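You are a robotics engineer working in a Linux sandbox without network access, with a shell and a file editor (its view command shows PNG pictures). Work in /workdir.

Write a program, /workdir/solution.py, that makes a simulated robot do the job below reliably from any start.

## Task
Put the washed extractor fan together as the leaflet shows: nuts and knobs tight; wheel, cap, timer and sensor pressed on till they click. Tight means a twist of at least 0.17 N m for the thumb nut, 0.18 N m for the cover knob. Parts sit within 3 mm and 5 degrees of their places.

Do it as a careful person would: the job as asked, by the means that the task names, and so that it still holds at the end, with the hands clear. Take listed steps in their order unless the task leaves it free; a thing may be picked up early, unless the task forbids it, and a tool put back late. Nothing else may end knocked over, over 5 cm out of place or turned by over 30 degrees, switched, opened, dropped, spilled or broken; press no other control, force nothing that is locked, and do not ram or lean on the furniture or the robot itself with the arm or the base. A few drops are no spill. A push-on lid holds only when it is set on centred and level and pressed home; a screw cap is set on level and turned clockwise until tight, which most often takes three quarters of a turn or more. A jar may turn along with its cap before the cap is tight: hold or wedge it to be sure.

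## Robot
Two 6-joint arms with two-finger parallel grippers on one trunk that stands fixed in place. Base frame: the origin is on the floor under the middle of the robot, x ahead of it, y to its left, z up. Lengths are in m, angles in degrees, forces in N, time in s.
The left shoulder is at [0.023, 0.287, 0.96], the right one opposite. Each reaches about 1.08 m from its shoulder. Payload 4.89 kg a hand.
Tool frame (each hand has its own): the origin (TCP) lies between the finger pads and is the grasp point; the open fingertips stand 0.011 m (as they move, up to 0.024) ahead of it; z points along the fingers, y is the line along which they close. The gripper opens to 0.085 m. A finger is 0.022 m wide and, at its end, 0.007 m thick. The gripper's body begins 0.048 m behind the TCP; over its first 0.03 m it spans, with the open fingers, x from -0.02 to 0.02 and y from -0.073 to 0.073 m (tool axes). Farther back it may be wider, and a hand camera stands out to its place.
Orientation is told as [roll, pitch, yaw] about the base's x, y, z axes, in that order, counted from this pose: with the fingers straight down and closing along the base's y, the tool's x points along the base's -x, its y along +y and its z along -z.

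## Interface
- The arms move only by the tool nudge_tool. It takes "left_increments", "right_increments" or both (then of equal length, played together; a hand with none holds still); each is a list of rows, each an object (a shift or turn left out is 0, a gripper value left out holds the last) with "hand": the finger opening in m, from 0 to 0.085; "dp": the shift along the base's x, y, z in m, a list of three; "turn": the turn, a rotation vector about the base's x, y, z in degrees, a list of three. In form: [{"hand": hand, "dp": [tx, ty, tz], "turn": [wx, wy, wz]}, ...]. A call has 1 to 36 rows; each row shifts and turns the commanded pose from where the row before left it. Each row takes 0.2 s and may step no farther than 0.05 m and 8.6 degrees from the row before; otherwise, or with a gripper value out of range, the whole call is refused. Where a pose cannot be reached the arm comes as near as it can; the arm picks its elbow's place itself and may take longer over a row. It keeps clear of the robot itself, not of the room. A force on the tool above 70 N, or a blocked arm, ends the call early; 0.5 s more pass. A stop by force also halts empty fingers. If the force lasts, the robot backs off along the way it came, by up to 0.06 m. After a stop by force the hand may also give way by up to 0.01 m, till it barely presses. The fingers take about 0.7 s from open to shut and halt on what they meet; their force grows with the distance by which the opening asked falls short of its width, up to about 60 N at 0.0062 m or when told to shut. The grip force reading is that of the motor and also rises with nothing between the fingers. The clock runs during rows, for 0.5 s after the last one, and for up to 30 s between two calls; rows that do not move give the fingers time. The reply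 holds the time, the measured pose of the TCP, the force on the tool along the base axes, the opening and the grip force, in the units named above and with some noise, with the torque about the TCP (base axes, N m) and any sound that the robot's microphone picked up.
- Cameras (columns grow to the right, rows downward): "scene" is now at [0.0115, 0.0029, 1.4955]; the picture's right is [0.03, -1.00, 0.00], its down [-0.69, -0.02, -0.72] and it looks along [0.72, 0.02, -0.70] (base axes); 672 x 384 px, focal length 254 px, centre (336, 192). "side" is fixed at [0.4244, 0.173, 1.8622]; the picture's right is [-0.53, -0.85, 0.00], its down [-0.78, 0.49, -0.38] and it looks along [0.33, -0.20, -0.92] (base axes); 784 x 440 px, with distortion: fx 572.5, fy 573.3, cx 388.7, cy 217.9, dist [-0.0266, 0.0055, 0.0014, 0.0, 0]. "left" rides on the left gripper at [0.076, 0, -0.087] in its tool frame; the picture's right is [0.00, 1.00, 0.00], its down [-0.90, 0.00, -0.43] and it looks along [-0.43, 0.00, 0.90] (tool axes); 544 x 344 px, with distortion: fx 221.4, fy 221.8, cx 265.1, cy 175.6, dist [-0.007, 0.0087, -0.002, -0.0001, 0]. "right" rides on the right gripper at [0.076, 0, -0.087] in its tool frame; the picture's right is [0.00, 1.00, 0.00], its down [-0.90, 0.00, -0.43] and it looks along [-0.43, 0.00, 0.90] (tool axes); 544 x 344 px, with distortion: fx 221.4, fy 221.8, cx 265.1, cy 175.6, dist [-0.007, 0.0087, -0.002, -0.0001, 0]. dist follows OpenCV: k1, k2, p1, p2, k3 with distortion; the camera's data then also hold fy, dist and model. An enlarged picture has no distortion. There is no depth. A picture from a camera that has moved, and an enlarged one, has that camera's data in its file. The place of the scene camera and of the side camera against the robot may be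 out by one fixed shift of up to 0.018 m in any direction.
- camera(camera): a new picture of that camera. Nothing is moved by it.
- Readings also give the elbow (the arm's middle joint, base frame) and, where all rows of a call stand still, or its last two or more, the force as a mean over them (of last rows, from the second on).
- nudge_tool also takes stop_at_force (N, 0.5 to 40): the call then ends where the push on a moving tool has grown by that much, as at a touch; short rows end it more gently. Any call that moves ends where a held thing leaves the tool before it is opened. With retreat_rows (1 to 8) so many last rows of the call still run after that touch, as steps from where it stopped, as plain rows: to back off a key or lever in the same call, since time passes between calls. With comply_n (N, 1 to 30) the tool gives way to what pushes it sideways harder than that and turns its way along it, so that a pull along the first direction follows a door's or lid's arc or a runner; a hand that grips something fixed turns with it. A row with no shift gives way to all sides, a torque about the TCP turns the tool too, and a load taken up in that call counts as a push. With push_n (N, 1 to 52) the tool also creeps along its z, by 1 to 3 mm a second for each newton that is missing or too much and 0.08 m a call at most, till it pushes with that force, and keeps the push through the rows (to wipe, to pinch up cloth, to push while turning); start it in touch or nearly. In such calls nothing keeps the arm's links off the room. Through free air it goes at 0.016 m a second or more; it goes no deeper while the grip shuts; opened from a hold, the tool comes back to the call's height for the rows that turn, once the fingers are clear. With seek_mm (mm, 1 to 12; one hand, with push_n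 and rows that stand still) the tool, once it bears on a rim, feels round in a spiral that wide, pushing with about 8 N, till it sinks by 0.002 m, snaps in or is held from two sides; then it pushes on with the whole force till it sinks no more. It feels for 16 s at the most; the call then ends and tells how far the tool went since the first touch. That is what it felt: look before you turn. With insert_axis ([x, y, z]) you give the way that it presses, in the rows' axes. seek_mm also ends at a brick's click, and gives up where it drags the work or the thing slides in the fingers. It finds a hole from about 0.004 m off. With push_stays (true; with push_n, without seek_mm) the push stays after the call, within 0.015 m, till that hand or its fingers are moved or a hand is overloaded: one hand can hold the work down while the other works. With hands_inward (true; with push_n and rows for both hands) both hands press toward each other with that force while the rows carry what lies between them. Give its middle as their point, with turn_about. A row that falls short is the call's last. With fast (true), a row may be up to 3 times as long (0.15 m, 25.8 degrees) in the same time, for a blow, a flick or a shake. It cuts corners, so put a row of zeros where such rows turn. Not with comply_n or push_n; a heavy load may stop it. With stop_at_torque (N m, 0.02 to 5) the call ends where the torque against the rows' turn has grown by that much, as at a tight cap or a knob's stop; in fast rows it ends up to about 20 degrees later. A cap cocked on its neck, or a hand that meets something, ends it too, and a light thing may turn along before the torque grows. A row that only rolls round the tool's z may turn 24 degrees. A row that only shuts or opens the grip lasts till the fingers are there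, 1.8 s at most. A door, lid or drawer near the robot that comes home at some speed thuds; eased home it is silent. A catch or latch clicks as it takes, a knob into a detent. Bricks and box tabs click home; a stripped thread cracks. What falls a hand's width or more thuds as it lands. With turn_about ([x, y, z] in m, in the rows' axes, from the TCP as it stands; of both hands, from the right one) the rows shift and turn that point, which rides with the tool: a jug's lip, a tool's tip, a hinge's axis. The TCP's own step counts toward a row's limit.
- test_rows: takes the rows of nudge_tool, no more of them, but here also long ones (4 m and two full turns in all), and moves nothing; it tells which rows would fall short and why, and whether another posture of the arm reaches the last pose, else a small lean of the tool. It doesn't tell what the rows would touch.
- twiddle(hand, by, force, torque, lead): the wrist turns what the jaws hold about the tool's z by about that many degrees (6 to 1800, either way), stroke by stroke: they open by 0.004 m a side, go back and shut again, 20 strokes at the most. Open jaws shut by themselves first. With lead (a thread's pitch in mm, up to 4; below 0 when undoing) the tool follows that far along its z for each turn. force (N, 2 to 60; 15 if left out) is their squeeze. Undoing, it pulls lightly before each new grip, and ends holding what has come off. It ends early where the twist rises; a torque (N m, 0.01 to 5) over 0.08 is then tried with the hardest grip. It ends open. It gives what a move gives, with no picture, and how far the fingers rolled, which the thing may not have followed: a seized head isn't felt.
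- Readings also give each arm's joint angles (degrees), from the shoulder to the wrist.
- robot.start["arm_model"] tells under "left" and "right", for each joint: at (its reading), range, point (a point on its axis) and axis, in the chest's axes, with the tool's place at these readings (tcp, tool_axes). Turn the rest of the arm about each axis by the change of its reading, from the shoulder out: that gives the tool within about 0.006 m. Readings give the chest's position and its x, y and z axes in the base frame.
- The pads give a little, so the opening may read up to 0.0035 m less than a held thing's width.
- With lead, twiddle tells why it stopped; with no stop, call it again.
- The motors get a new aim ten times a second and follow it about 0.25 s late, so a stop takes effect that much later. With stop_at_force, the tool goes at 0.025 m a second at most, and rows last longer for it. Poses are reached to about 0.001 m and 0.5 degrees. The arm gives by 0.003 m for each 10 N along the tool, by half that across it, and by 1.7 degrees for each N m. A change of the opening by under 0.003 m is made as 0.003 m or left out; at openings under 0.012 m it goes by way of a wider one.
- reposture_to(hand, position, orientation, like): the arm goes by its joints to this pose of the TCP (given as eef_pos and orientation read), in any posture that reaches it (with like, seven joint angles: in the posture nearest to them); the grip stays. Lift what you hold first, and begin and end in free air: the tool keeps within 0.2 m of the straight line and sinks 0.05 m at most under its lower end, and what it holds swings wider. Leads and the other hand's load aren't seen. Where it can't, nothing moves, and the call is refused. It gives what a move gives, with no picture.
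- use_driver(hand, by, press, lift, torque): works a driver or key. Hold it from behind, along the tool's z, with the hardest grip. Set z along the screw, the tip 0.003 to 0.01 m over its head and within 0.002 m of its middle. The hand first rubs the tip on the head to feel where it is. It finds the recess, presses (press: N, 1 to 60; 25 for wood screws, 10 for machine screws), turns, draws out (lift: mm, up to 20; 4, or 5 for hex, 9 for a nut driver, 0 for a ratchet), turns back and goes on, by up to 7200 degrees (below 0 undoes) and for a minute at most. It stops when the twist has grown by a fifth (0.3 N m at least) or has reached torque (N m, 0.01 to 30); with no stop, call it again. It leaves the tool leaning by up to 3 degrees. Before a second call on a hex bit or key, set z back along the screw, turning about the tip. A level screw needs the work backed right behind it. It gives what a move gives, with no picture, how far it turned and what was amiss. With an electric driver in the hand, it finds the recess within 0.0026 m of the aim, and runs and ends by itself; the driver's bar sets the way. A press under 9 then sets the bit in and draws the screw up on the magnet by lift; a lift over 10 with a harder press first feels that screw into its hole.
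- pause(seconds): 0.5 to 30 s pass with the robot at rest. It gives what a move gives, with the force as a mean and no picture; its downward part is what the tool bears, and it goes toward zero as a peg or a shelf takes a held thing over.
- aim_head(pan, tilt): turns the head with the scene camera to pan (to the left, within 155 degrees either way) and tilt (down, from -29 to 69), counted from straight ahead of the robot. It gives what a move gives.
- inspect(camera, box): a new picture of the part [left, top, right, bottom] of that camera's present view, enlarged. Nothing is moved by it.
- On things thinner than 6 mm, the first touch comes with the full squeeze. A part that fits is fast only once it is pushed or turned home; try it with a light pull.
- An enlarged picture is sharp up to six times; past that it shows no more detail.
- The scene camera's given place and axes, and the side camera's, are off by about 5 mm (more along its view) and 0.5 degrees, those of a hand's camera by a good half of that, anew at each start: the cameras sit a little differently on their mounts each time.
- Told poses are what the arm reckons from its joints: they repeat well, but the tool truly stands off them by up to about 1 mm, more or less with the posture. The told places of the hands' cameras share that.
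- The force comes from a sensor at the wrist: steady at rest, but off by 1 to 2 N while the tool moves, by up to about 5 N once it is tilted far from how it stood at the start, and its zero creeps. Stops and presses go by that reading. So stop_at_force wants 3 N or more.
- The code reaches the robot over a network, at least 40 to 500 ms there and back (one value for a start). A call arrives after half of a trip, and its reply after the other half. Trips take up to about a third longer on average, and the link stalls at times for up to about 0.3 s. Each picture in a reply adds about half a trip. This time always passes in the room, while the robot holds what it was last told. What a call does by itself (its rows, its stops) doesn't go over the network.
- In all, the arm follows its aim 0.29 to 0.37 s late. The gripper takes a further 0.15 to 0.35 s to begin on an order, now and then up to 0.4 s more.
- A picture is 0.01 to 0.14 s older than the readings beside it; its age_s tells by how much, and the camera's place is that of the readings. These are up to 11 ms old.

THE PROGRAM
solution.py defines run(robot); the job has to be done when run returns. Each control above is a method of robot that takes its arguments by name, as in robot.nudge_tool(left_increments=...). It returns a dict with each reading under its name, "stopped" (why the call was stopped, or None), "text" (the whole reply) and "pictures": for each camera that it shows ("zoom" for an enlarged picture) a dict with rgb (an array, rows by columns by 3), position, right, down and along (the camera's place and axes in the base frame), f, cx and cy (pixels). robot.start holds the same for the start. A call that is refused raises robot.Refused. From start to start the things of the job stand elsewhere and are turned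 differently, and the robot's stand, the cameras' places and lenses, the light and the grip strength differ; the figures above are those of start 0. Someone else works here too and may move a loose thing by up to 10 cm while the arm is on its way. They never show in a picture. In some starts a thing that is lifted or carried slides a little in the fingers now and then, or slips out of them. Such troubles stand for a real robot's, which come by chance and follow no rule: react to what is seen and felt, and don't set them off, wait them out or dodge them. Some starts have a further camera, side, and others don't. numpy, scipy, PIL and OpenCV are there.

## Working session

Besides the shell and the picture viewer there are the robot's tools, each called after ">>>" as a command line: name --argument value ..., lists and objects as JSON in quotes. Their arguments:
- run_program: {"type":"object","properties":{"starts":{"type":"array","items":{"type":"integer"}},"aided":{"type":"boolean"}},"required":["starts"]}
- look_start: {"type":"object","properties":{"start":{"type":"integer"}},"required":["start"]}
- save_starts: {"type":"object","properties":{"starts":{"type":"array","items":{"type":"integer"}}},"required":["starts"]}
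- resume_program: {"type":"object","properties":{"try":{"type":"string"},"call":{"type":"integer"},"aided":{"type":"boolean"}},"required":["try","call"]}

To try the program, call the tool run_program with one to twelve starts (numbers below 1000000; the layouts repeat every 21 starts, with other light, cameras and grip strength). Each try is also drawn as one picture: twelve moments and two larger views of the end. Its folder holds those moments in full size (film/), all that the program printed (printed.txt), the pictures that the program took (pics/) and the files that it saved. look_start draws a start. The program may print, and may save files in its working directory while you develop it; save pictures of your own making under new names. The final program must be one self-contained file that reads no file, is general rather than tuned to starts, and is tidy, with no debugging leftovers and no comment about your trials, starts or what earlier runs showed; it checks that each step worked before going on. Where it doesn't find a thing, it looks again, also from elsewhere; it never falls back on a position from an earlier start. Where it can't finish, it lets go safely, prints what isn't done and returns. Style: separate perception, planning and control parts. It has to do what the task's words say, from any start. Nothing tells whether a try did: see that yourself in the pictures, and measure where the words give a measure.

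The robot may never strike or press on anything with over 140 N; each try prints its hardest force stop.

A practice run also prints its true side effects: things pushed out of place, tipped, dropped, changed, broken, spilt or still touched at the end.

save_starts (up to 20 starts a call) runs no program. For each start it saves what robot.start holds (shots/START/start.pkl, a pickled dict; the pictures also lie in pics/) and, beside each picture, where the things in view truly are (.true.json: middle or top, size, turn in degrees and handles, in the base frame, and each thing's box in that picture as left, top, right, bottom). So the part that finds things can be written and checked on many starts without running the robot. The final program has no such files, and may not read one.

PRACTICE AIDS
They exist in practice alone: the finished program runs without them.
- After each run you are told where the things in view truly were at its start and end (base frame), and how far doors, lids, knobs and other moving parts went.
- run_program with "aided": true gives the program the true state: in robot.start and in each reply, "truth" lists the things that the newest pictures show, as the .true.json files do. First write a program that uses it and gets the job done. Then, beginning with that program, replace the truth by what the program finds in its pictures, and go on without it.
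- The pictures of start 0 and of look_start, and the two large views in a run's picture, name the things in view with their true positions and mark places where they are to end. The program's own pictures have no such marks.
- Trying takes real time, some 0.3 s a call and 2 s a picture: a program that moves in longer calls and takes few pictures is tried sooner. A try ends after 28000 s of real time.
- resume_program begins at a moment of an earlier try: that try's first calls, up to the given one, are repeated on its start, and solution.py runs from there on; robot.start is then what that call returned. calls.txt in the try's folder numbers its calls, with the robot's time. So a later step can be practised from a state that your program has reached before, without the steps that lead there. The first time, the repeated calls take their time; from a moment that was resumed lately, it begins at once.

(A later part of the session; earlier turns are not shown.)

```bash
cd /workdir; cat > /tmp/l.py <<'E'
import pickle,json,glob
for s in range(20):
    d=pickle.load(open(f'shots/{s}/start.pkl','rb'))
    th={}
    for f in glob.glob(f'shots/{s}/pics/*.true.json'):
        for t in json.load(open(f))['things']:
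            th[(t['name'],tuple(t['centre']))]=t
    print('==',s,list(d['pictures']),d['left_eef_pos'],d['right_eef_pos'],d['chest position'],d['head pan, tilt'], [ (c,p['rgb'].shape,p['f']) for c,p in d['pictures'].items()])
    for k in sorted(th):
        t=th[k]; print('   ',t['name'],t['centre'],t['size'],t['yaw'],t['tilt'],t['foot_top_z'], {a:b for a,b in t.items() if a not in('name','centre','size','yaw','tilt','foot_top_z','box')} or '')
E
python3 /tmp/l.py
```

```text
== 0 ['scene', 'right', 'left', 'side'] [0.5407, 0.1483, 1.0866] [0.5844, -0.2711, 1.0842] [-0.0, 0.0, 0.9599] [1.8, 44.0] [('scene', (384, 672, 3), 254.1), ('right', (344, 544, 3), 221.4), ('left', (344, 544, 3), 221.4), ('side', (440, 784, 3), 572.5)]
    blower wheel [0.651, -0.225, 0.756] [0.092, 0.092, 0.032] 5.0 0 [0.74, 0.772] 
    cover knob [0.688, 0.341, 0.75] [0.03, 0.03, 0.02] -52.0 0 [0.74, 0.76] 
    cover knob [0.703, 0.245, 0.75] [0.03, 0.03, 0.02] 160.0 0 [0.74, 0.76] 
    fan cover [0.875, 0.325, 0.798] [0.224, 0.164, 0.117] 43.0 0 [0.74, 0.857] 
    fan motor [0.851, -0.19, 0.784] [0.048, 0.106, 0.088] -162.0 0 [0.74, 0.828] 
    filter cassette [0.786, -0.395, 0.765] [0.014, 0.06, 0.05] -123.0 0 [0.74, 0.79] 
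    humidity sensor [0.669, -0.359, 0.749] [0.018, 0.018, 0.034] 5.0 90 [0.74, 0.758] 
    shaft cap [0.809, -0.313, 0.746] [0.018, 0.018, 0.012] -147.0 0 [0.74, 0.752] 
    thumb nut [0.777, -0.188, 0.746] [0.025, 0.025, 0.013] 57.0 0 [0.74, 0.753] 
    thumb nut [0.909, -0.283, 0.746] [0.025, 0.025, 0.013] -103.0 0 [0.74, 0.753] 
    timer module [0.662, -0.13, 0.753] [0.036, 0.026, 0.034] 66.0 90 [0.74, 0.766] 
== 1 ['scene', 'right', 'left', 'side'] [0.5984, 0.3381, 1.0456] [0.5805, -0.188, 1.111] [-0.0002, -0.0, 0.96] [1.8, 42.9] [('scene', (384, 672, 3), 261.7), ('right', (344, 544, 3), 221.4), ('left', (344, 544, 3), 221.4), ('side', (440, 784, 3), 402.5)]
    blower wheel [0.81, -0.319, 0.756] [0.092, 0.092, 0.032] -163.0 0 [0.74, 0.772] 
    cover knob [0.637, 0.295, 0.75] [0.03, 0.03, 0.02] 157.0 0 [0.74, 0.76] 
    cover knob [0.673, 0.399, 0.75] [0.03, 0.03, 0.02] -2.0 0 [0.74, 0.76] 
    fan cover [0.847, 0.339, 0.798] [0.224, 0.164, 0.117] -25.0 0 [0.74, 0.857] 
    fan motor [0.948, 0.047, 0.784] [0.048, 0.106, 0.088] -117.0 0 [0.74, 0.828] 
    filter cassette [0.683, -0.37, 0.765] [0.014, 0.06, 0.05] 132.0 0 [0.74, 0.79] 
    humidity sensor [0.668, 0.092, 0.749] [0.018, 0.018, 0.034] -133.0 90 [0.74, 0.758] 
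    shaft cap [0.858, -0.16, 0.746] [0.018, 0.018, 0.012] -10.0 0 [0.74, 0.752] 
    thumb nut [0.668, 0.207, 0.746] [0.025, 0.025, 0.013] 142.0 0 [0.74, 0.753] 
    thumb nut [0.87, -0.114, 0.746] [0.025, 0.025, 0.013] -167.0 0 [0.74, 0.753] 
    timer module [0.727, -0.133, 0.753] [0.036, 0.026, 0.034] 127.0 90 [0.74, 0.766] 
== 2 ['scene', 'right', 'left', 'side'] [0.529, 0.1861, 1.0749] [0.5618, -0.3147, 1.1439] [0.0, -0.0001, 0.9601] [-1.7, 45.2] [('scene', (384, 672, 3), 245.0), ('right', (344, 544, 3), 221.4), ('left', (344, 544, 3), 221.4), ('side', (440, 784, 3), 476.3)]
    blower wheel [0.899, -0.285, 0.756] [0.092, 0.092, 0.032] -18.0 0 [0.74, 0.772] 
    cover knob [0.635, 0.218, 0.75] [0.03, 0.03, 0.02] -166.0 0 [0.74, 0.76] 
    cover knob [0.642, 0.315, 0.75] [0.03, 0.03, 0.02] -82.0 0 [0.74, 0.76] 
    fan cover [0.843, 0.292, 0.798] [0.224, 0.164, 0.117] -171.0 0 [0.74, 0.857] 
    fan motor [0.769, -0.154, 0.784] [0.048, 0.106, 0.088] -31.0 0 [0.74, 0.828] 
    filter cassette [0.679, -0.157, 0.765] [0.014, 0.06, 0.05] -148.0 0 [0.74, 0.79] 
    humidity sensor [0.642, -0.38, 0.749] [0.018, 0.018, 0.034] -166.0 90 [0.74, 0.758] 
    shaft cap [0.658, -0.1, 0.746] [0.018, 0.018, 0.012] -152.0 0 [0.74, 0.752] 
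    thumb nut [0.623, -0.209, 0.746] [0.025, 0.025, 0.013] 51.0 0 [0.74, 0.753] 
    thumb nut [0.855, -0.15, 0.746] [0.025, 0.025, 0.013] 41.0 0 [0.74, 0.753] 
    timer module [0.634, 0.031, 0.753] [0.036, 0.026, 0.034] 165.0 90 [0.74, 0.766] 
== 3 ['scene', 'right', 'left', 'side'] [0.5466, 0.1219, 1.0962] [0.6665, -0.2992, 1.0478] [-0.0001, -0.0001, 0.96] [-4.4, 46.2] [('scene', (384, 672, 3), 296.7), ('right', (344, 544, 3), 221.4), ('left', (344, 544, 3), 221.4), ('side', (440, 784, 3), 441.7)]
    blower wheel [0.931, -0.052, 0.756] [0.092, 0.092, 0.032] 155.0 0 [0.74, 0.772] 
    cover knob [0.603, 0.306, 0.75] [0.03, 0.03, 0.02] -24.0 0 [0.74, 0.76] 
    cover knob [0.624, -0.035, 0.75] [0.03, 0.03, 0.02] 137.0 0 [0.74, 0.76] 
    fan cover [0.779, 0.287, 0.798] [0.224, 0.164, 0.117] 134.0 0 [0.74, 0.857] 
    fan motor [0.939, -0.2, 0.784] [0.048, 0.106, 0.088] 68.0 0 [0.74, 0.828] 
    filter cassette [0.745, -0.253, 0.765] [0.014, 0.06, 0.05] -126.0 0 [0.74, 0.79] 
    humidity sensor [0.658, -0.084, 0.749] [0.018, 0.018, 0.034] 0.0 90 [0.74, 0.758] 
    shaft cap [0.652, -0.497, 0.746] [0.018, 0.018, 0.012] 90.0 0 [0.74, 0.752] 
    thumb nut [0.629, -0.279, 0.746] [0.025, 0.025, 0.013] -5.0 0 [0.74, 0.753] 
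    thumb nut [0.93, -0.395, 0.746] [0.025, 0.025, 0.013] -75.0 0 [0.74, 0.753] 
    timer module [0.74, -0.326, 0.753] [0.036, 0.026, 0.034] 161.0 90 [0.74, 0.766] 
== 4 ['scene', 'right', 'left', 'side'] [0.5184, 0.2137, 1.1305] [0.5678, -0.3204, 1.0888] [-0.0, 0.0, 0.9601] [-3.8, 43.6] [('scene', (384, 672, 3), 299.4), ('right', (344, 544, 3), 221.4), ('left', (344, 544, 3), 221.4), ('side', (440, 784, 3), 549.3)]
    blower wheel [0.924, -0.215, 0.756] [0.092, 0.092, 0.032] 143.0 0 [0.74, 0.772] 
    cover knob [0.689, 0.236, 0.75] [0.03, 0.03, 0.02] -39.0 0 [0.74, 0.76] 
    cover knob [0.695, 0.297, 0.75] [0.03, 0.03, 0.02] 101.0 0 [0.74, 0.76] 
    fan cover [0.909, 0.293, 0.798] [0.224, 0.164, 0.117] 167.0 0 [0.74, 0.857] 
    fan motor [0.735, -0.402, 0.784] [0.048, 0.106, 0.088] 133.0 0 [0.74, 0.828] 
    filter cassette [0.827, -0.109, 0.765] [0.014, 0.06, 0.05] -42.0 0 [0.74, 0.79] 
    humidity sensor [1.012, -0.064, 0.749] [0.018, 0.018, 0.034] -67.0 90 [0.74, 0.758] 
    shaft cap [0.739, -0.103, 0.746] [0.018, 0.018, 0.012] 120.0 0 [0.74, 0.752] 
    thumb nut [0.718, -0.287, 0.746] [0.025, 0.025, 0.013] 129.0 0 [0.74, 0.753] 
    thumb nut [0.894, -0.33, 0.746] [0.025, 0.025, 0.013] -148.0 0 [0.74, 0.753] 
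    timer module [0.676, 0.063, 0.753] [0.036, 0.026, 0.034] 50.0 90 [0.74, 0.766] 
== 5 ['scene', 'right', 'left', 'side'] [0.6361, 0.2415, 1.0619] [0.6821, -0.3167, 1.0767] [0.0, 0.0, 0.9599] [1.5, 43.9] [('scene', (384, 672, 3), 230.6), ('right', (344, 544, 3), 221.4), ('left', (344, 544, 3), 221.4), ('side', (440, 784, 3), 582.0)]
    blower wheel [0.848, -0.516, 0.756] [0.092, 0.092, 0.032] -167.0 0 [0.74, 0.772] 
    cover knob [0.668, 0.227, 0.75] [0.03, 0.03, 0.02] 96.0 0 [0.74, 0.76] 
    cover knob [0.682, 0.106, 0.75] [0.03, 0.03, 0.02] -33.0 0 [0.74, 0.76] 
    fan cover [0.844, 0.222, 0.798] [0.224, 0.164, 0.117] -4.0 0 [0.74, 0.857] 
    fan motor [0.895, -0.27, 0.784] [0.048, 0.106, 0.088] 20.0 0 [0.74, 0.828] 
    filter cassette [0.812, -0.408, 0.765] [0.014, 0.06, 0.05] 11.0 0 [0.74, 0.79] 
    humidity sensor [0.966, -0.094, 0.749] [0.018, 0.018, 0.034] -153.0 90 [0.74, 0.758] 
    shaft cap [0.873, -0.362, 0.746] [0.018, 0.018, 0.012] 26.0 0 [0.74, 0.752] 
    thumb nut [0.674, -0.331, 0.746] [0.025, 0.025, 0.013] 120.0 0 [0.74, 0.753] 
    thumb nut [0.701, -0.011, 0.746] [0.025, 0.025, 0.013] -59.0 0 [0.74, 0.753] 
    timer module [0.811, -0.214, 0.753] [0.036, 0.026, 0.034] 143.0 90 [0.74, 0.766] 
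== 6 ['scene', 'right', 'left', 'side'] [0.4914, 0.2696, 1.1208] [0.5301, -0.183, 1.0669] [0.0002, -0.0002, 0.9599] [5.7, 45.1] [('scene', (384, 672, 3), 268.6), ('right', (344, 544, 3), 221.4), ('left', (344, 544, 3), 221.4), ('side', (440, 784, 3), 582.0)]
    blower wheel [0.644, -0.149, 0.756] [0.092, 0.092, 0.032] 123.0 0 [0.74, 0.772] 
    cover knob [0.624, 0.217, 0.75] [0.03, 0.03, 0.02] 170.0 0 [0.74, 0.76] 
    cover knob [0.662, 0.377, 0.75] [0.03, 0.03, 0.02] -98.0 0 [0.74, 0.76] 
    fan cover [0.791, 0.294, 0.798] [0.224, 0.164, 0.117] 98.0 0 [0.74, 0.857] 
    fan motor [0.913, 0.004, 0.784] [0.048, 0.106, 0.088] -2.0 0 [0.74, 0.828] 
    filter cassette [0.683, -0.271, 0.765] [0.014, 0.06, 0.05] -60.0 0 [0.74, 0.79] 
    humidity sensor [0.622, -0.295, 0.749] [0.018, 0.018, 0.034] -74.0 90 [0.74, 0.758] 
    shaft cap [0.744, -0.179, 0.746] [0.018, 0.018, 0.012] 169.0 0 [0.74, 0.752] 
    thumb nut [0.63, 0.029, 0.746] [0.025, 0.025, 0.013] -177.0 0 [0.74, 0.753] 
    thumb nut [0.923, -0.079, 0.746] [0.025, 0.025, 0.013] 6.0 0 [0.74, 0.753] 
    timer module [0.819, -0.305, 0.753] [0.036, 0.026, 0.034] -169.0 90 [0.74, 0.766] 
== 7 ['scene', 'right', 'left', 'side'] [0.4687, 0.0755, 1.1474] [0.6352, -0.4897, 1.1303] [-0.0, -0.0001, 0.9601] [-9.8, 47.0] [('scene', (384, 672, 3), 250.1), ('right', (344, 544, 3), 221.4), ('left', (344, 544, 3), 221.4), ('side', (440, 784, 3), 443.4)]
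    blower wheel [0.726, -0.359, 0.756] [0.092, 0.092, 0.032] -100.0 0 [0.74, 0.772] 
    cover knob [0.643, 0.281, 0.75] [0.03, 0.03, 0.02] -119.0 0 [0.74, 0.76] 
    cover knob [0.754, 0.087, 0.75] [0.03, 0.03, 0.02] 8.0 0 [0.74, 0.76] 
    fan cover [0.849, 0.216, 0.798] [0.224, 0.164, 0.117] -177.0 0 [0.74, 0.857] 
    fan motor [0.733, -0.49, 0.784] [0.048, 0.106, 0.088] 0.0 0 [0.74, 0.828] 
    filter cassette [0.597, -0.376, 0.765] [0.014, 0.06, 0.05] -21.0 0 [0.74, 0.79] 
    humidity sensor [0.883, -0.193, 0.749] [0.018, 0.018, 0.034] 97.0 90 [0.74, 0.758] 
    shaft cap [0.607, -0.146, 0.746] [0.018, 0.018, 0.012] -14.0 0 [0.74, 0.752] 
    thumb nut [0.642, -0.205, 0.746] [0.025, 0.025, 0.013] -6.0 0 [0.74, 0.753] 
    thumb nut [0.667, -0.262, 0.746] [0.025, 0.025, 0.013] -96.0 0 [0.74, 0.753] 
    timer module [0.816, -0.248, 0.753] [0.036, 0.026, 0.034] -94.0 90 [0.74, 0.766] 
== 8 ['scene', 'right', 'left', 'side'] [0.5317, 0.3012, 1.0873] [0.5608, -0.2725, 1.0793] [-0.0, 0.0002, 0.9599] [-2.6, 44.8] [('scene', (384, 672, 3), 278.2), ('right', (344, 544, 3), 221.4), ('left', (344, 544, 3), 221.4), ('side', (440, 784, 3), 497.9)]
    blower wheel [0.593, -0.305, 0.756] [0.092, 0.092, 0.032] -19.0 0 [0.74, 0.772] 
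    cover knob [0.678, 0.202, 0.75] [0.03, 0.03, 0.02] -166.0 0 [0.74, 0.76] 
    cover knob [0.695, 0.256, 0.75] [0.03, 0.03, 0.02] 105.0 0 [0.74, 0.76] 
    fan cover [0.88, 0.334, 0.798] [0.224, 0.164, 0.117] 89.0 0 [0.74, 0.857] 
    fan motor [0.906, -0.032, 0.784] [0.048, 0.106, 0.088] -142.0 0 [0.74, 0.828] 
    filter cassette [0.822, -0.227, 0.765] [0.014, 0.06, 0.05] -62.0 0 [0.74, 0.79] 
    humidity sensor [0.606, 0.158, 0.749] [0.018, 0.018, 0.034] -170.0 90 [0.74, 0.758] 
    shaft cap [0.699, -0.342, 0.746] [0.018, 0.018, 0.012] -162.0 0 [0.74, 0.752] 
    thumb nut [0.714, -0.281, 0.746] [0.025, 0.025, 0.013] -14.0 0 [0.74, 0.753] 
    thumb nut [0.781, -0.133, 0.746] [0.025, 0.025, 0.013] -15.0 0 [0.74, 0.753] 
    timer module [0.718, -0.122, 0.753] [0.036, 0.026, 0.034] 112.0 90 [0.74, 0.766] 
== 9 ['scene', 'right', 'left', 'side'] [0.494, 0.2652, 1.1446] [0.5262, -0.1923, 1.0438] [0.0, 0.0001, 0.9601] [-0.3, 44.6] [('scene', (384, 672, 3), 265.9), ('right', (344, 544, 3), 221.4), ('left', (344, 544, 3), 221.4), ('side', (440, 784, 3), 464.5)]
    blower wheel [0.867, -0.239, 0.756] [0.092, 0.092, 0.032] -17.0 0 [0.74, 0.772] 
    cover knob [0.708, 0.207, 0.75] [0.03, 0.03, 0.02] 76.0 0 [0.74, 0.76] 
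    cover knob [0.734, 0.366, 0.75] [0.03, 0.03, 0.02] 121.0 0 [0.74, 0.76] 
    fan cover [0.877, 0.296, 0.798] [0.224, 0.164, 0.117] -91.0 0 [0.74, 0.857] 
    fan motor [0.687, -0.226, 0.784] [0.048, 0.106, 0.088] 172.0 0 [0.74, 0.828] 
    filter cassette [0.689, -0.342, 0.765] [0.014, 0.06, 0.05] 123.0 0 [0.74, 0.79] 
    humidity sensor [0.617, -0.069, 0.749] [0.018, 0.018, 0.034] 179.0 90 [0.74, 0.758] 
    shaft cap [0.609, -0.021, 0.746] [0.018, 0.018, 0.012] 113.0 0 [0.74, 0.752] 
    thumb nut [0.719, -0.402, 0.746] [0.025, 0.025, 0.013] -24.0 0 [0.74, 0.753] 
    thumb nut [0.894, 0.091, 0.746] [0.025, 0.025, 0.013] -43.0 0 [0.74, 0.753] 
    timer module [0.742, -0.11, 0.753] [0.036, 0.026, 0.034] 95.0 90 [0.74, 0.766] 
== 10 ['scene', 'right', 'left', 'side'] [0.5511, 0.1044, 1.101] [0.6726, -0.3608, 1.081] [-0.0, -0.0, 0.9601] [-4.7, 43.4] [('scene', (384, 672, 3), 229.7), ('right', (344, 544, 3), 221.4), ('left', (344, 544, 3), 221.4), ('side', (440, 784, 3), 487.9)]
    blower wheel [0.722, -0.215, 0.756] [0.092, 0.092, 0.032] 147.0 0 [0.74, 0.772] 
    cover knob [0.616, 0.156, 0.75] [0.03, 0.03, 0.02] 4.0 0 [0.74, 0.76] 
    cover knob [0.645, 0.224, 0.75] [0.03, 0.03, 0.02] 23.0 0 [0.74, 0.76] 
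    fan cover [0.84, 0.271, 0.798] [0.224, 0.164, 0.117] -18.0 0 [0.74, 0.857] 
    fan motor [0.959, -0.228, 0.784] [0.048, 0.106, 0.088] -13.0 0 [0.74, 0.828] 
    filter cassette [0.744, -0.375, 0.765] [0.014, 0.06, 0.05] -109.0 0 [0.74, 0.79] 
    humidity sensor [0.696, -0.478, 0.749] [0.018, 0.018, 0.034] -105.0 90 [0.74, 0.758] 
    shaft cap [0.758, -0.438, 0.746] [0.018, 0.018, 0.012] 40.0 0 [0.74, 0.752] 
    thumb nut [0.686, -0.338, 0.746] [0.025, 0.025, 0.013] -180.0 0 [0.74, 0.753] 
    thumb nut [0.918, 0.002, 0.746] [0.025, 0.025, 0.013] -134.0 0 [0.74, 0.753] 
    timer module [0.621, 0.016, 0.753] [0.036, 0.026, 0.034] 17.0 90 [0.74, 0.766] 
== 11 ['scene', 'right', 'left', 'side'] [0.5877, 0.2262, 1.1028] [0.5186, -0.2125, 1.1184] [0.0001, 0.0001, 0.96] [4.7, 45.9] [('scene', (384, 672, 3), 250.1), ('right', (344, 544, 3), 221.4), ('left', (344, 544, 3), 221.4), ('side', (440, 784, 3), 484.2)]
    blower wheel [0.773, -0.296, 0.756] [0.092, 0.092, 0.032] 32.0 0 [0.74, 0.772] 
    cover knob [0.679, 0.266, 0.75] [0.03, 0.03, 0.02] 145.0 0 [0.74, 0.76] 
    cover knob [0.701, 0.356, 0.75] [0.03, 0.03, 0.02] -177.0 0 [0.74, 0.76] 
    fan cover [0.876, 0.214, 0.798] [0.224, 0.164, 0.117] -29.0 0 [0.74, 0.857] 
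    fan motor [0.882, -0.151, 0.784] [0.048, 0.106, 0.088] -79.0 0 [0.74, 0.828] 
    filter cassette [0.89, -0.431, 0.765] [0.014, 0.06, 0.05] 20.0 0 [0.74, 0.79] 
    humidity sensor [0.698, -0.169, 0.749] [0.018, 0.018, 0.034] -115.0 90 [0.74, 0.758] 
    shaft cap [0.639, -0.182, 0.746] [0.018, 0.018, 0.012] -162.0 0 [0.74, 0.752] 
    thumb nut [0.648, -0.367, 0.746] [0.025, 0.025, 0.013] 131.0 0 [0.74, 0.753] 
    thumb nut [0.661, 0.037, 0.746] [0.025, 0.025, 0.013] 96.0 0 [0.74, 0.753] 
    timer module [0.906, -0.069, 0.753] [0.036, 0.026, 0.034] -116.0 90 [0.74, 0.766] 
== 12 ['scene', 'right', 'left', 'side'] [0.6347, 0.2133, 1.0446] [0.5121, -0.2286, 1.1469] [0.0, 0.0001, 0.96] [-0.5, 44.4] [('scene', (384, 672, 3), 266.5), ('right', (344, 544, 3), 221.4), ('left', (344, 544, 3), 221.4), ('side', (440, 784, 3), 432.6)]
    blower wheel [0.913, -0.268, 0.756] [0.092, 0.092, 0.032] -34.0 0 [0.74, 0.772] 
    cover knob [0.624, 0.206, 0.75] [0.03, 0.03, 0.02] 45.0 0 [0.74, 0.76] 
    cover knob [0.692, -0.175, 0.75] [0.03, 0.03, 0.02] -152.0 0 [0.74, 0.76] 
    fan cover [0.836, 0.367, 0.798] [0.224, 0.164, 0.117] -80.0 0 [0.74, 0.857] 
    fan motor [0.907, -0.049, 0.784] [0.048, 0.106, 0.088] 130.0 0 [0.74, 0.828] 
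    filter cassette [0.734, -0.426, 0.765] [0.014, 0.06, 0.05] 155.0 0 [0.74, 0.79] 
    humidity sensor [0.629, -0.045, 0.749] [0.018, 0.018, 0.034] 117.0 90 [0.74, 0.758] 
    shaft cap [0.814, -0.316, 0.746] [0.018, 0.018, 0.012] 76.0 0 [0.74, 0.752] 
    thumb nut [0.593, 0.017, 0.746] [0.025, 0.025, 0.013] -24.0 0 [0.74, 0.753] 
    thumb nut [0.628, -0.267, 0.746] [0.025, 0.025, 0.013] -7.0 0 [0.74, 0.753] 
    timer module [0.767, -0.254, 0.753] [0.036, 0.026, 0.034] 42.0 90 [0.74, 0.766] 
== 13 ['scene', 'right', 'left', 'side'] [0.6318, 0.2847, 1.0689] [0.6041, -0.2094, 1.1202] [-0.0, 0.0001, 0.9599] [3.6, 44.9] [('scene', (384, 672, 3), 277.3), ('right', (344, 544, 3), 221.4), ('left', (344, 544, 3), 221.4), ('side', (440, 784, 3), 489.6)]
    blower wheel [0.899, -0.317, 0.756] [0.092, 0.092, 0.032] -128.0 0 [0.74, 0.772] 
    cover knob [0.633, 0.108, 0.75] [0.03, 0.03, 0.02] -52.0 0 [0.74, 0.76] 
    cover knob [0.728, 0.258, 0.75] [0.03, 0.03, 0.02] 180.0 0 [0.74, 0.76] 
    fan cover [0.819, 0.425, 0.798] [0.224, 0.164, 0.117] 163.0 0 [0.74, 0.857] 
    fan motor [0.95, -0.077, 0.784] [0.048, 0.106, 0.088] 159.0 0 [0.74, 0.828] 
    filter cassette [0.658, -0.094, 0.765] [0.014, 0.06, 0.05] 59.0 0 [0.74, 0.79] 
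    humidity sensor [0.876, -0.165, 0.749] [0.018, 0.018, 0.034] -82.0 90 [0.74, 0.758] 
    shaft cap [0.73, -0.169, 0.746] [0.018, 0.018, 0.012] -108.0 0 [0.74, 0.752] 
    thumb nut [0.605, -0.024, 0.746] [0.025, 0.025, 0.013] 23.0 0 [0.74, 0.753] 
    thumb nut [0.708, -0.321, 0.746] [0.025, 0.025, 0.013] 165.0 0 [0.74, 0.753] 
    timer module [0.899, 0.141, 0.753] [0.036, 0.026, 0.034] -169.0 90 [0.74, 0.766] 
== 14 ['scene', 'right', 'left', 'side'] [0.5458, 0.1287, 1.1158] [0.5994, -0.5127, 1.0474] [0.0001, 0.0001, 0.9601] [-6.0, 44.6] [('scene', (384, 672, 3), 250.4), ('right', (344, 544, 3), 221.4), ('left', (344, 544, 3), 221.4), ('side', (440, 784, 3), 459.3)]
    blower wheel [0.915, -0.432, 0.756] [0.092, 0.092, 0.032] 6.0 0 [0.74, 0.772] 
    cover knob [0.604, -0.1, 0.75] [0.03, 0.03, 0.02] -172.0 0 [0.74, 0.76] 
    cover knob [0.673, 0.088, 0.75] [0.03, 0.03, 0.02] -38.0 0 [0.74, 0.76] 
    fan cover [0.792, 0.238, 0.798] [0.224, 0.164, 0.117] -13.0 0 [0.74, 0.857] 
    fan motor [0.749, -0.333, 0.784] [0.048, 0.106, 0.088] 59.0 0 [0.74, 0.828] 
    filter cassette [0.738, -0.515, 0.765] [0.014, 0.06, 0.05] 44.0 0 [0.74, 0.79] 
    humidity sensor [0.654, -0.063, 0.749] [0.018, 0.018, 0.034] -134.0 90 [0.74, 0.758] 
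    shaft cap [0.572, -0.296, 0.746] [0.018, 0.018, 0.012] -107.0 0 [0.74, 0.752] 
    thumb nut [0.617, -0.353, 0.746] [0.025, 0.025, 0.013] 45.0 0 [0.74, 0.753] 
    thumb nut [0.916, -0.278, 0.746] [0.025, 0.025, 0.013] 150.0 0 [0.74, 0.753] 
    timer module [0.619, -0.172, 0.753] [0.036, 0.026, 0.034] -49.0 90 [0.74, 0.766] 
== 15 ['scene', 'right', 'left', 'side'] [0.4697, 0.0668, 1.147] [0.5452, -0.3497, 1.1267] [0.0001, -0.0001, 0.9601] [-4.5, 41.3] [('scene', (384, 672, 3), 263.5), ('right', (344, 544, 3), 221.4), ('left', (344, 544, 3), 221.4), ('side', (440, 784, 3), 573.7)]
    blower wheel [0.939, -0.435, 0.756] [0.092, 0.092, 0.032] 7.0 0 [0.74, 0.772] 
    cover knob [0.718, 0.23, 0.75] [0.03, 0.03, 0.02] -36.0 0 [0.74, 0.76] 
    cover knob [0.763, 0.098, 0.75] [0.03, 0.03, 0.02] 119.0 0 [0.74, 0.76] 
    fan cover [0.867, 0.264, 0.798] [0.224, 0.164, 0.117] 107.0 0 [0.74, 0.857] 
    fan motor [0.737, -0.53, 0.784] [0.048, 0.106, 0.088] -92.0 0 [0.74, 0.828] 
    filter cassette [0.787, -0.458, 0.765] [0.014, 0.06, 0.05] -42.0 0 [0.74, 0.79] 
    humidity sensor [0.893, -0.254, 0.749] [0.018, 0.018, 0.034] 92.0 90 [0.74, 0.758] 
    shaft cap [0.858, -0.495, 0.746] [0.018, 0.018, 0.012] 123.0 0 [0.74, 0.752] 
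    thumb nut [0.721, -0.227, 0.746] [0.025, 0.025, 0.013] -54.0 0 [0.74, 0.753] 
    thumb nut [0.748, -0.113, 0.746] [0.025, 0.025, 0.013] 69.0 0 [0.74, 0.753] 
    timer module [0.836, -0.3, 0.753] [0.036, 0.026, 0.034] 2.0 90 [0.74, 0.766] 
== 16 ['scene', 'right', 'left', 'side'] [0.5472, 0.1209, 1.091] [0.5261, -0.3247, 1.1007] [0.0, -0.0001, 0.9602] [-6.1, 42.8] [('scene', (384, 672, 3), 229.8), ('right', (344, 544, 3), 221.4), ('left', (344, 544, 3), 221.4), ('side', (440, 784, 3), 485.2)]
    blower wheel [0.717, -0.544, 0.756] [0.092, 0.092, 0.032] 128.0 0 [0.74, 0.772] 
    cover knob [0.676, 0.187, 0.75] [0.03, 0.03, 0.02] -119.0 0 [0.74, 0.76] 
    cover knob [0.946, -0.025, 0.75] [0.03, 0.03, 0.02] 18.0 0 [0.74, 0.76] 
    fan cover [0.888, 0.283, 0.798] [0.224, 0.164, 0.117] 165.0 0 [0.74, 0.857] 
    fan motor [0.901, -0.175, 0.784] [0.048, 0.106, 0.088] -58.0 0 [0.74, 0.828] 
    filter cassette [0.861, -0.363, 0.765] [0.014, 0.06, 0.05] -104.0 0 [0.74, 0.79] 
    humidity sensor [0.716, -0.236, 0.749] [0.018, 0.018, 0.034] 3.0 90 [0.74, 0.758] 
    shaft cap [0.61, -0.16, 0.746] [0.018, 0.018, 0.012] -83.0 0 [0.74, 0.752] 
    thumb nut [0.645, -0.322, 0.746] [0.025, 0.025, 0.013] -2.0 0 [0.74, 0.753] 
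    thumb nut [0.786, -0.227, 0.746] [0.025, 0.025, 0.013] 163.0 0 [0.74, 0.753] 
    timer module [0.781, -0.381, 0.753] [0.036, 0.026, 0.034] -151.0 90 [0.74, 0.766] 
== 17 ['scene', 'right', 'left', 'side'] [0.5104, 0.2306, 1.1426] [0.6694, -0.3525, 1.0589] [-0.0, 0.0001, 0.9601] [2.0, 44.7] [('scene', (384, 672, 3), 300.0), ('right', (344, 544, 3), 221.4), ('left', (344, 544, 3), 221.4), ('side', (440, 784, 3), 486.7)]
    blower wheel [0.738, -0.21, 0.756] [0.092, 0.092, 0.032] -25.0 0 [0.74, 0.772] 
    cover knob [0.607, 0.156, 0.75] [0.03, 0.03, 0.02] -50.0 0 [0.74, 0.76] 
    cover knob [0.638, 0.306, 0.75] [0.03, 0.03, 0.02] -139.0 0 [0.74, 0.76] 
    fan cover [0.774, 0.297, 0.798] [0.224, 0.164, 0.117] 94.0 0 [0.74, 0.857] 
    fan motor [0.933, 0.017, 0.784] [0.048, 0.106, 0.088] 86.0 0 [0.74, 0.828] 
    filter cassette [0.599, -0.233, 0.765] [0.014, 0.06, 0.05] 38.0 0 [0.74, 0.79] 
    humidity sensor [0.799, -0.33, 0.749] [0.018, 0.018, 0.034] 12.0 90 [0.74, 0.758] 
    shaft cap [0.669, -0.006, 0.746] [0.018, 0.018, 0.012] 151.0 0 [0.74, 0.752] 
    thumb nut [0.871, -0.285, 0.746] [0.025, 0.025, 0.013] -156.0 0 [0.74, 0.753] 
    thumb nut [0.884, -0.204, 0.746] [0.025, 0.025, 0.013] 140.0 0 [0.74, 0.753] 
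    timer module [0.691, -0.442, 0.753] [0.036, 0.026, 0.034] 111.0 90 [0.74, 0.766] 
== 18 ['scene', 'right', 'left', 'side'] [0.4985, 0.2564, 1.0835] [0.5722, -0.2422, 1.0701] [0.0001, -0.0001, 0.96] [3.3, 44.8] [('scene', (384, 672, 3), 262.3), ('right', (344, 544, 3), 221.4), ('left', (344, 544, 3), 221.4), ('side', (440, 784, 3), 493.9)]
    blower wheel [0.968, 0.077, 0.756] [0.092, 0.092, 0.032] -111.0 0 [0.74, 0.772] 
    cover knob [0.63, 0.083, 0.75] [0.03, 0.03, 0.02] 161.0 0 [0.74, 0.76] 
    cover knob [0.668, 0.277, 0.75] [0.03, 0.03, 0.02] -83.0 0 [0.74, 0.76] 
    fan cover [0.804, 0.478, 0.798] [0.224, 0.164, 0.117] -5.0 0 [0.74, 0.857] 
    fan motor [0.75, -0.116, 0.784] [0.048, 0.106, 0.088] -74.0 0 [0.74, 0.828] 
    filter cassette [0.644, -0.069, 0.765] [0.014, 0.06, 0.05] 85.0 0 [0.74, 0.79] 
    humidity sensor [0.632, -0.254, 0.749] [0.018, 0.018, 0.034] -152.0 90 [0.74, 0.758] 
    shaft cap [0.883, -0.278, 0.746] [0.018, 0.018, 0.012] -142.0 0 [0.74, 0.752] 
    thumb nut [0.671, -0.349, 0.746] [0.025, 0.025, 0.013] -70.0 0 [0.74, 0.753] 
    thumb nut [0.77, -0.046, 0.746] [0.025, 0.025, 0.013] 100.0 0 [0.74, 0.753] 
    timer module [0.905, -0.208, 0.753] [0.036, 0.026, 0.034] 34.0 90 [0.74, 0.766] 
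== 19 ['scene', 'right', 'left', 'side'] [0.5177, 0.215, 1.1389] [0.5042, -0.2452, 1.0804] [-0.0001, 0.0003, 0.9601] [5.9, 45.0] [('scene', (384, 672, 3), 303.5), ('right', (344, 544, 3), 221.4), ('left', (344, 544, 3), 221.4), ('side', (440, 784, 3), 581.1)]
    blower wheel [0.908, -0.294, 0.756] [0.092, 0.092, 0.032] 164.0 0 [0.74, 0.772] 
    cover knob [0.617, 0.136, 0.75] [0.03, 0.03, 0.02] -60.0 0 [0.74, 0.76] 
    cover knob [0.645, 0.078, 0.75] [0.03, 0.03, 0.02] 144.0 0 [0.74, 0.76] 
    fan cover [0.775, 0.416, 0.798] [0.224, 0.164, 0.117] -91.0 0 [0.74, 0.857] 
    fan motor [0.895, -0.093, 0.784] [0.048, 0.106, 0.088] -24.0 0 [0.74, 0.828] 
    filter cassette [0.61, -0.133, 0.765] [0.014, 0.06, 0.05] 177.0 0 [0.74, 0.79] 
    humidity sensor [0.616, -0.218, 0.749] [0.018, 0.018, 0.034] 6.0 90 [0.74, 0.758] 
    shaft cap [0.626, -0.364, 0.746] [0.018, 0.018, 0.012] 68.0 0 [0.74, 0.752] 
    thumb nut [0.669, -0.061, 0.746] [0.025, 0.025, 0.013] -32.0 0 [0.74, 0.753] 
    thumb nut [0.747, -0.234, 0.746] [0.025, 0.025, 0.013] -123.0 0 [0.74, 0.753] 
    timer module [0.624, 0.009, 0.753] [0.036, 0.026, 0.034] 53.0 90 [0.74, 0.766] 
```

```bash
cd /workdir; cat > /tmp/m.py <<'E'
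import pickle,cv2,numpy as np
for cam in ['scene','right','left']:
    ims=[]
    for s in range(12):
        d=pickle.load(open(f'shots/{s}/start.pkl','rb'))
        im=d['pictures'][cam]['rgb'][:,:,::-1]
        ims.append(cv2.resize(im,(640,380)))
    cv2.imwrite(f'/tmp/m_{cam}.jpg',np.vstack([np.hstack(ims[i:i+3]) for i in range(0,12,3)]))
E
python3 /tmp/m.py
```

```text
(no output)
```

View /tmp/m_scene.jpg

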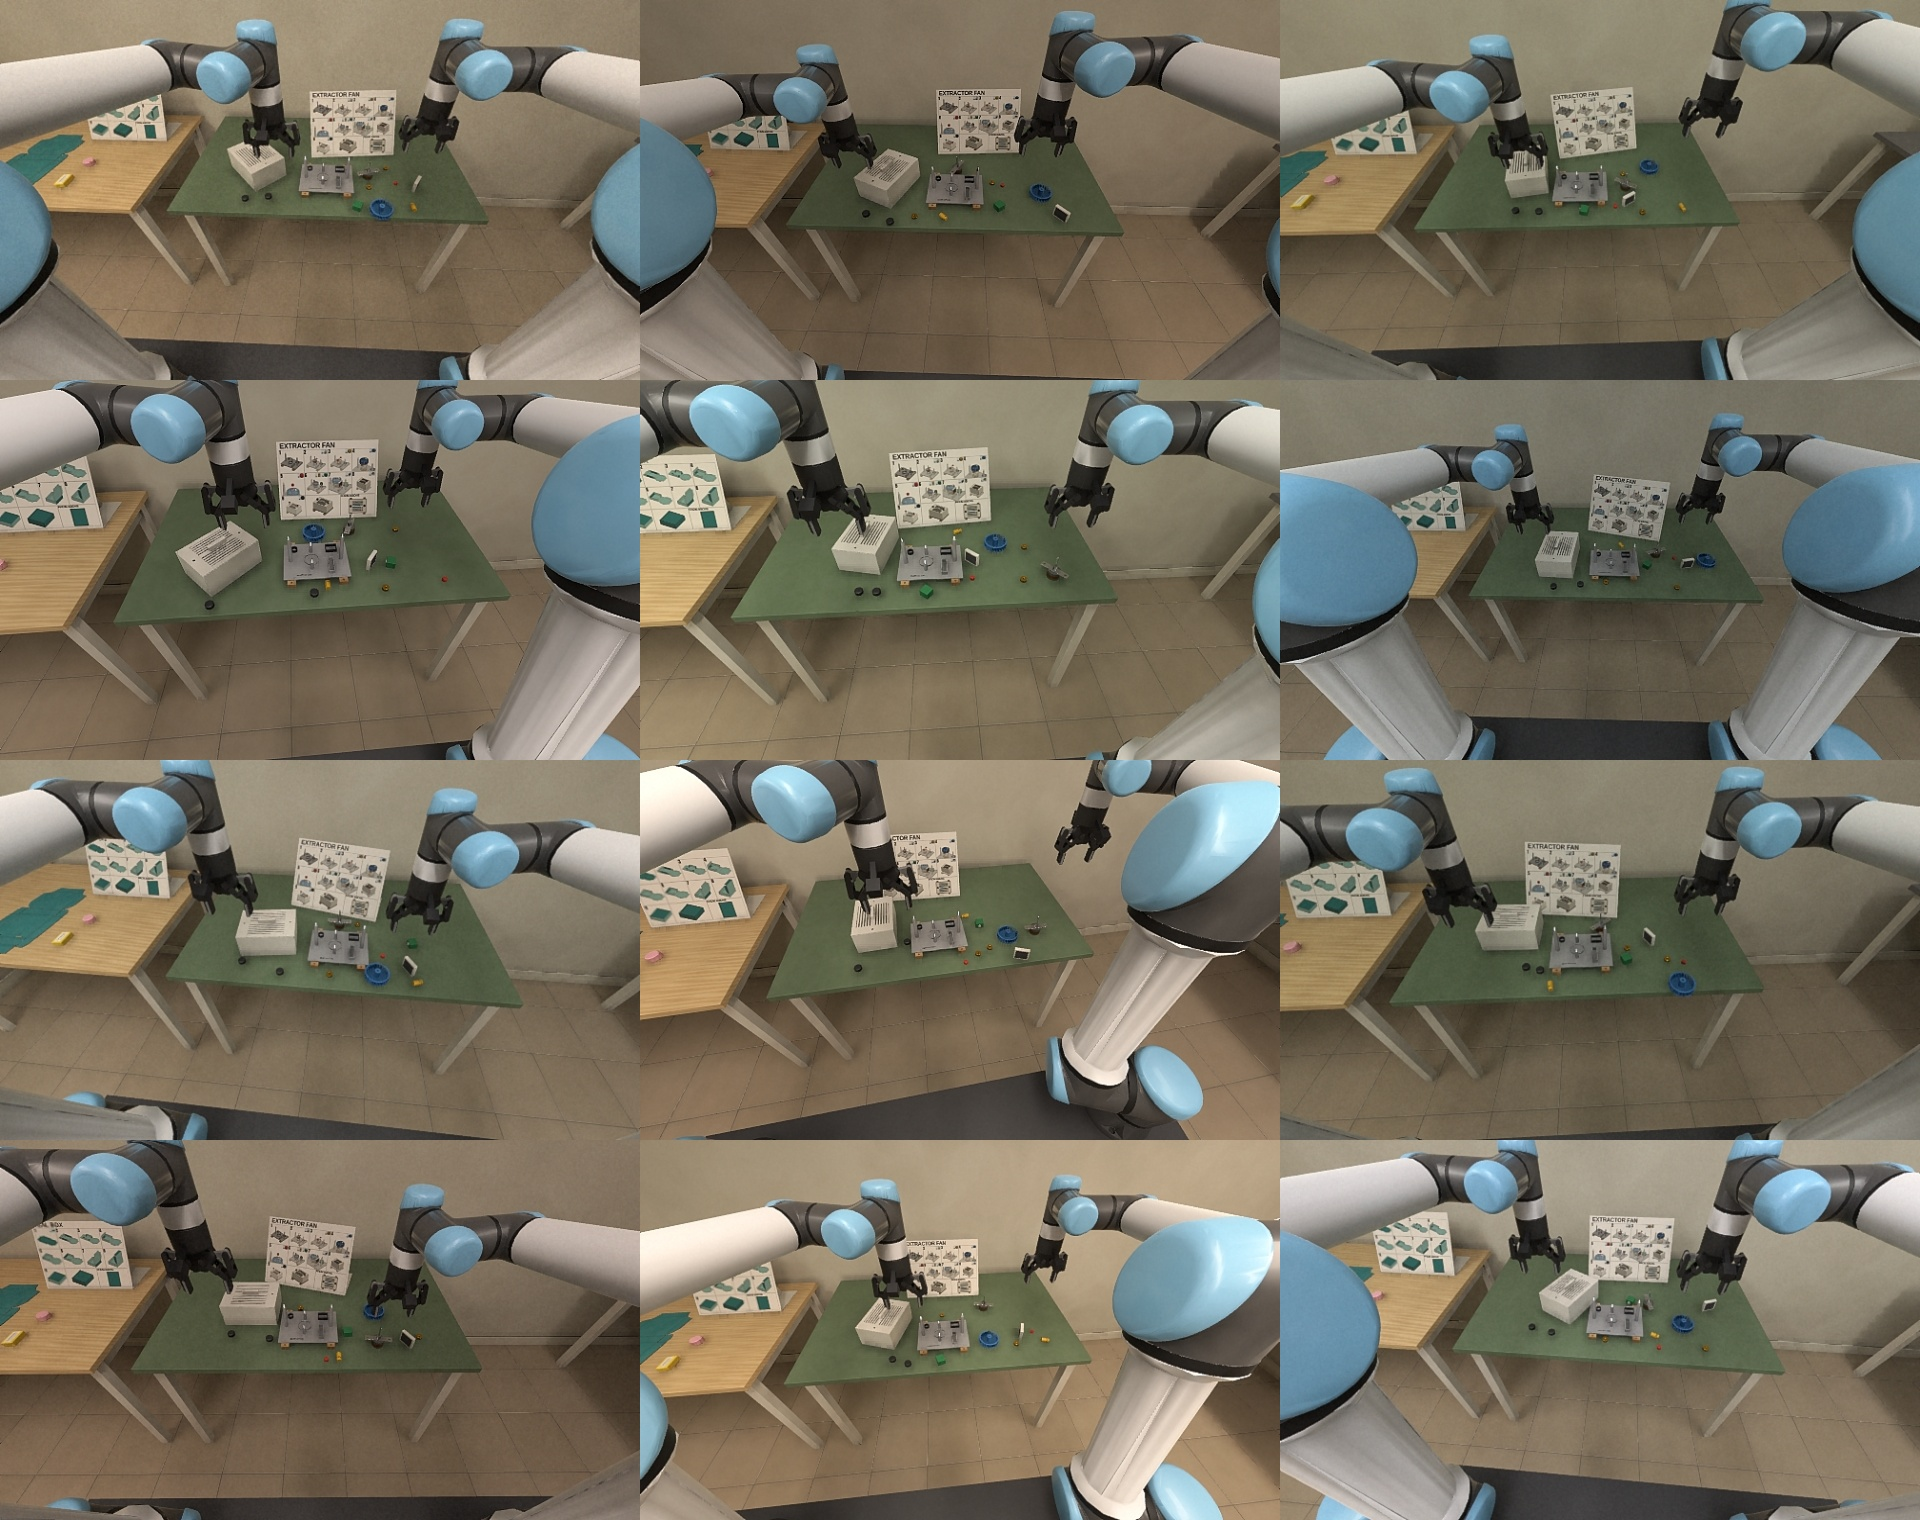

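```bash
cd /workdir; cat > solution.py <<'E'
import numpy as np, pickle
from scipy.spatial.transform import Rotation as Rot
R0=np.diag([-1.,1,-1])
def show(r):
    print(r['text']); print({k:(v if k not in('pictures','text','truth') else '..') for k,v in r.items() if k!='arm_model'}, list(r['pictures']))
def run(robot):
    s=robot.start
    print(s.get('truth'))
    r=robot.inspect(camera='scene',box=[315,85,425,165]); show(r)
    print({a:(b if a!='rgb' else b.shape) for a,b in r['pictures']['zoom'].items()})
    r=robot.inspect(camera='side',box=[210,0,440,190]); 
    print({a:(b if a!='rgb' else b.shape) for a,b in r['pictures']['zoom'].items()})
    r=robot.inspect(camera='scene',box=[305,150,385,205]);
    # left hand away
    r=robot.nudge_tool(left_increments=[{'dp':[0,0.04,0]}]*6); show(r)
    r=robot.inspect(camera='side',box=[275,160,435,300]); 
    r=robot.camera(camera='right'); show(r)
    # right hand over to look at the leaflet
    rows=[{'dp':[0.2/12,0.22/12,-0.05/12],'turn':[0,-40/12,0]}]*12
    print(robot.test_rows(right_increments=rows)['text'])
    r=robot.nudge_tool(right_increments=rows); show(r)
    r=robot.camera(camera='right')
    r=robot.inspect(camera='right',box=[140,40,400,240])
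E
```

```text
(no output)
```

>>> run_program --starts '[0]' --aided true

```text
start 0: the program ran to its end; ended at 8 s after 10 calls; force stops 0; side effects: none; picture: runs/002_start0/film.png
truly, at the start (base frame, m): fan motor middle [0.851, -0.19, 0.784], turned -162.0 degrees; filter cassette middle [0.786, -0.395, 0.765], turned -123.0 degrees; fan cover middle [0.875, 0.325, 0.798], turned 43.0 degrees; thumb nut middle [0.777, -0.188, 0.746], turned 57.0 degrees; thumb nut middle [0.909, -0.283, 0.746], turned -103.0 degrees; blower wheel middle [0.651, -0.225, 0.756], turned 5.0 degrees; shaft cap middle [0.809, -0.313, 0.746], turned -147.0 degrees; timer module middle [0.662, -0.13, 0.753], turned 66.0 degrees; humidity sensor middle [0.669, -0.359, 0.749], turned 5.0 degrees; cover knob middle [0.688, 0.341, 0.75], turned -52.0 degrees; cover knob middle [0.703, 0.245, 0.75], turned 160.0 degrees
truly, at the end (base frame, m): fan motor middle [0.851, -0.19, 0.784], turned -162.0 degrees; filter cassette middle [0.786, -0.395, 0.765], turned -123.0 degrees; fan cover middle [0.875, 0.325, 0.798], turned 43.0 degrees; thumb nut middle [0.777, -0.188, 0.746], turned 57.0 degrees; thumb nut middle [0.909, -0.283, 0.746], turned -103.0 degrees; blower wheel middle [0.651, -0.225, 0.756], turned 5.0 degrees; shaft cap middle [0.809, -0.313, 0.746], turned -147.0 degrees; timer module middle [0.662, -0.13, 0.753], turned 66.0 degrees; humidity sensor middle [0.669, -0.359, 0.749], turned 5.0 degrees; cover knob middle [0.688, 0.341, 0.75], turned -52.0 degrees; cover knob middle [0.703, 0.245, 0.75], turned 160.0 degrees; leaflet middle [1.097, -0.123, 0.873], turned -85.0 degrees
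, 0.0, 101.7, 98.2, 89.8, -12.5], 'left_elbow': [0.036, 0.4081, 1.384], 'right_eef_pos': [0.5845, -0.271, 1.0842], 'right_orientation': [0.0, 0.0, 0.0], 'right_force': [0.0, 0.0, -0.2], 'right_wrist_torque': [0.0, -0.01, 0.0], 'right_finger_gap': 0.0851, 'right_gripper_force': 0.0, 'right_joint angles': [1.6, 5.4, 0.0, 92.9, 98.4, 90.0, 1.6], 'right_elbow': [0.1, -0.4119, 1.383], "left joints allow a turn about the tool's z of": [160.0, -180.0], 'chest position': [-0.0, 0.0001, 0.9599], 'chest axes': [[1.0, 0.0001, 0.0], [-0.0001, 1.0, 0.0], [0.0, 0.0, 1.0]], 'head pan, tilt': [1.8, 44.0], 'truth': '..', 'pictures': '..'} []
taken
{'stopped': None, 'text': '..', 'taken': '', 'truth': '..', 'pictures': '..'} ['right']
every row is in reach
clock: 7.3
left_eef_pos: [0.5401, 0.3882, 1.0862]
left_orientation: [0.0, 0.0, 0.0]
left_force: [0.7, -0.8, -1.9]
left_wrist_torque: [0.14, 0.09, 0.01]
left_finger_gap: 0.0851
left_gripper_force: 0.1
left_joint angles: [-12.4, -3.5, 0.0, 101.7, 98.2, 90.0, -12.4]
left_elbow: [0.036, 0.4081, 1.384]
right_eef_pos: [0.7847, -0.051, 1.0339]
right_orientation: [-0.1, -39.8, 0.0]
right_force: [-1.1, 0.8, 0.5]
right_wrist_torque: [-0.05, -0.07, -0.15]
right_finger_gap: 0.0851
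right_gripper_force: 0.1
right_joint angles: [21.5, 32.5, 0.0, 81.5, 151.8, 103.7, 16.9]
right_elbow: [0.27, -0.3302, 1.3179]
right joints allow a turn about the tool's z of: [150.0, -190.0]
chest position: [-0.0, 0.0001, 0.9599]
chest axes: [[1.0, 0.0001, 0.0], [-0.0001, 1.0, -0.0001], [0.0, 0.0001, 1.0]]
head pan, tilt: [1.8, 44.0]
{'stopped': None, 'text': '..', 'clock': 7.3, 'left_eef_pos': [0.5401, 0.3882, 1.0862], 'left_orientation': [0.0, 0.0, 0.0], 'left_force': [0.7, -0.8, -1.9], 'left_wrist_torque': [0.14, 0.09, 0.01], 'left_finger_gap': 0.0851, 'left_gripper_force': 0.1, 'left_joint angles': [-12.4, -3.5, 0.0, 101.7, 98.2, 90.0, -12.4], 'left_elbow': [0.036, 0.4081, 1.384], 'right_eef_pos': [0.7847, -0.051, 1.0339], 'right_orientation': [-0.1, -39.8, 0.0], 'right_force': [-1.1, 0.8, 0.5], 'right_wrist_torque': [-0.05, -0.07, -0.15], 'right_finger_gap': 0.0851, 'right_gripper_force': 0.1, 'right_joint angles': [21.5, 32.5, 0.0, 81.5, 151.8, 103.7, 16.9], 'right_elbow': [0.27, -0.3302, 1.3179], "right joints allow a turn about the tool's z of": [150.0, -190.0], 'chest position': [-0.0, 0.0001, 0.9599], 'chest axes': [[1.0, 0.0001, 0.0], [-0.0001, 1.0, -0.0001], [0.0, 0.0001, 1.0]], 'head pan, tilt': [1.8, 44.0], 'truth': '..', 'pictures': '..'} []
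```

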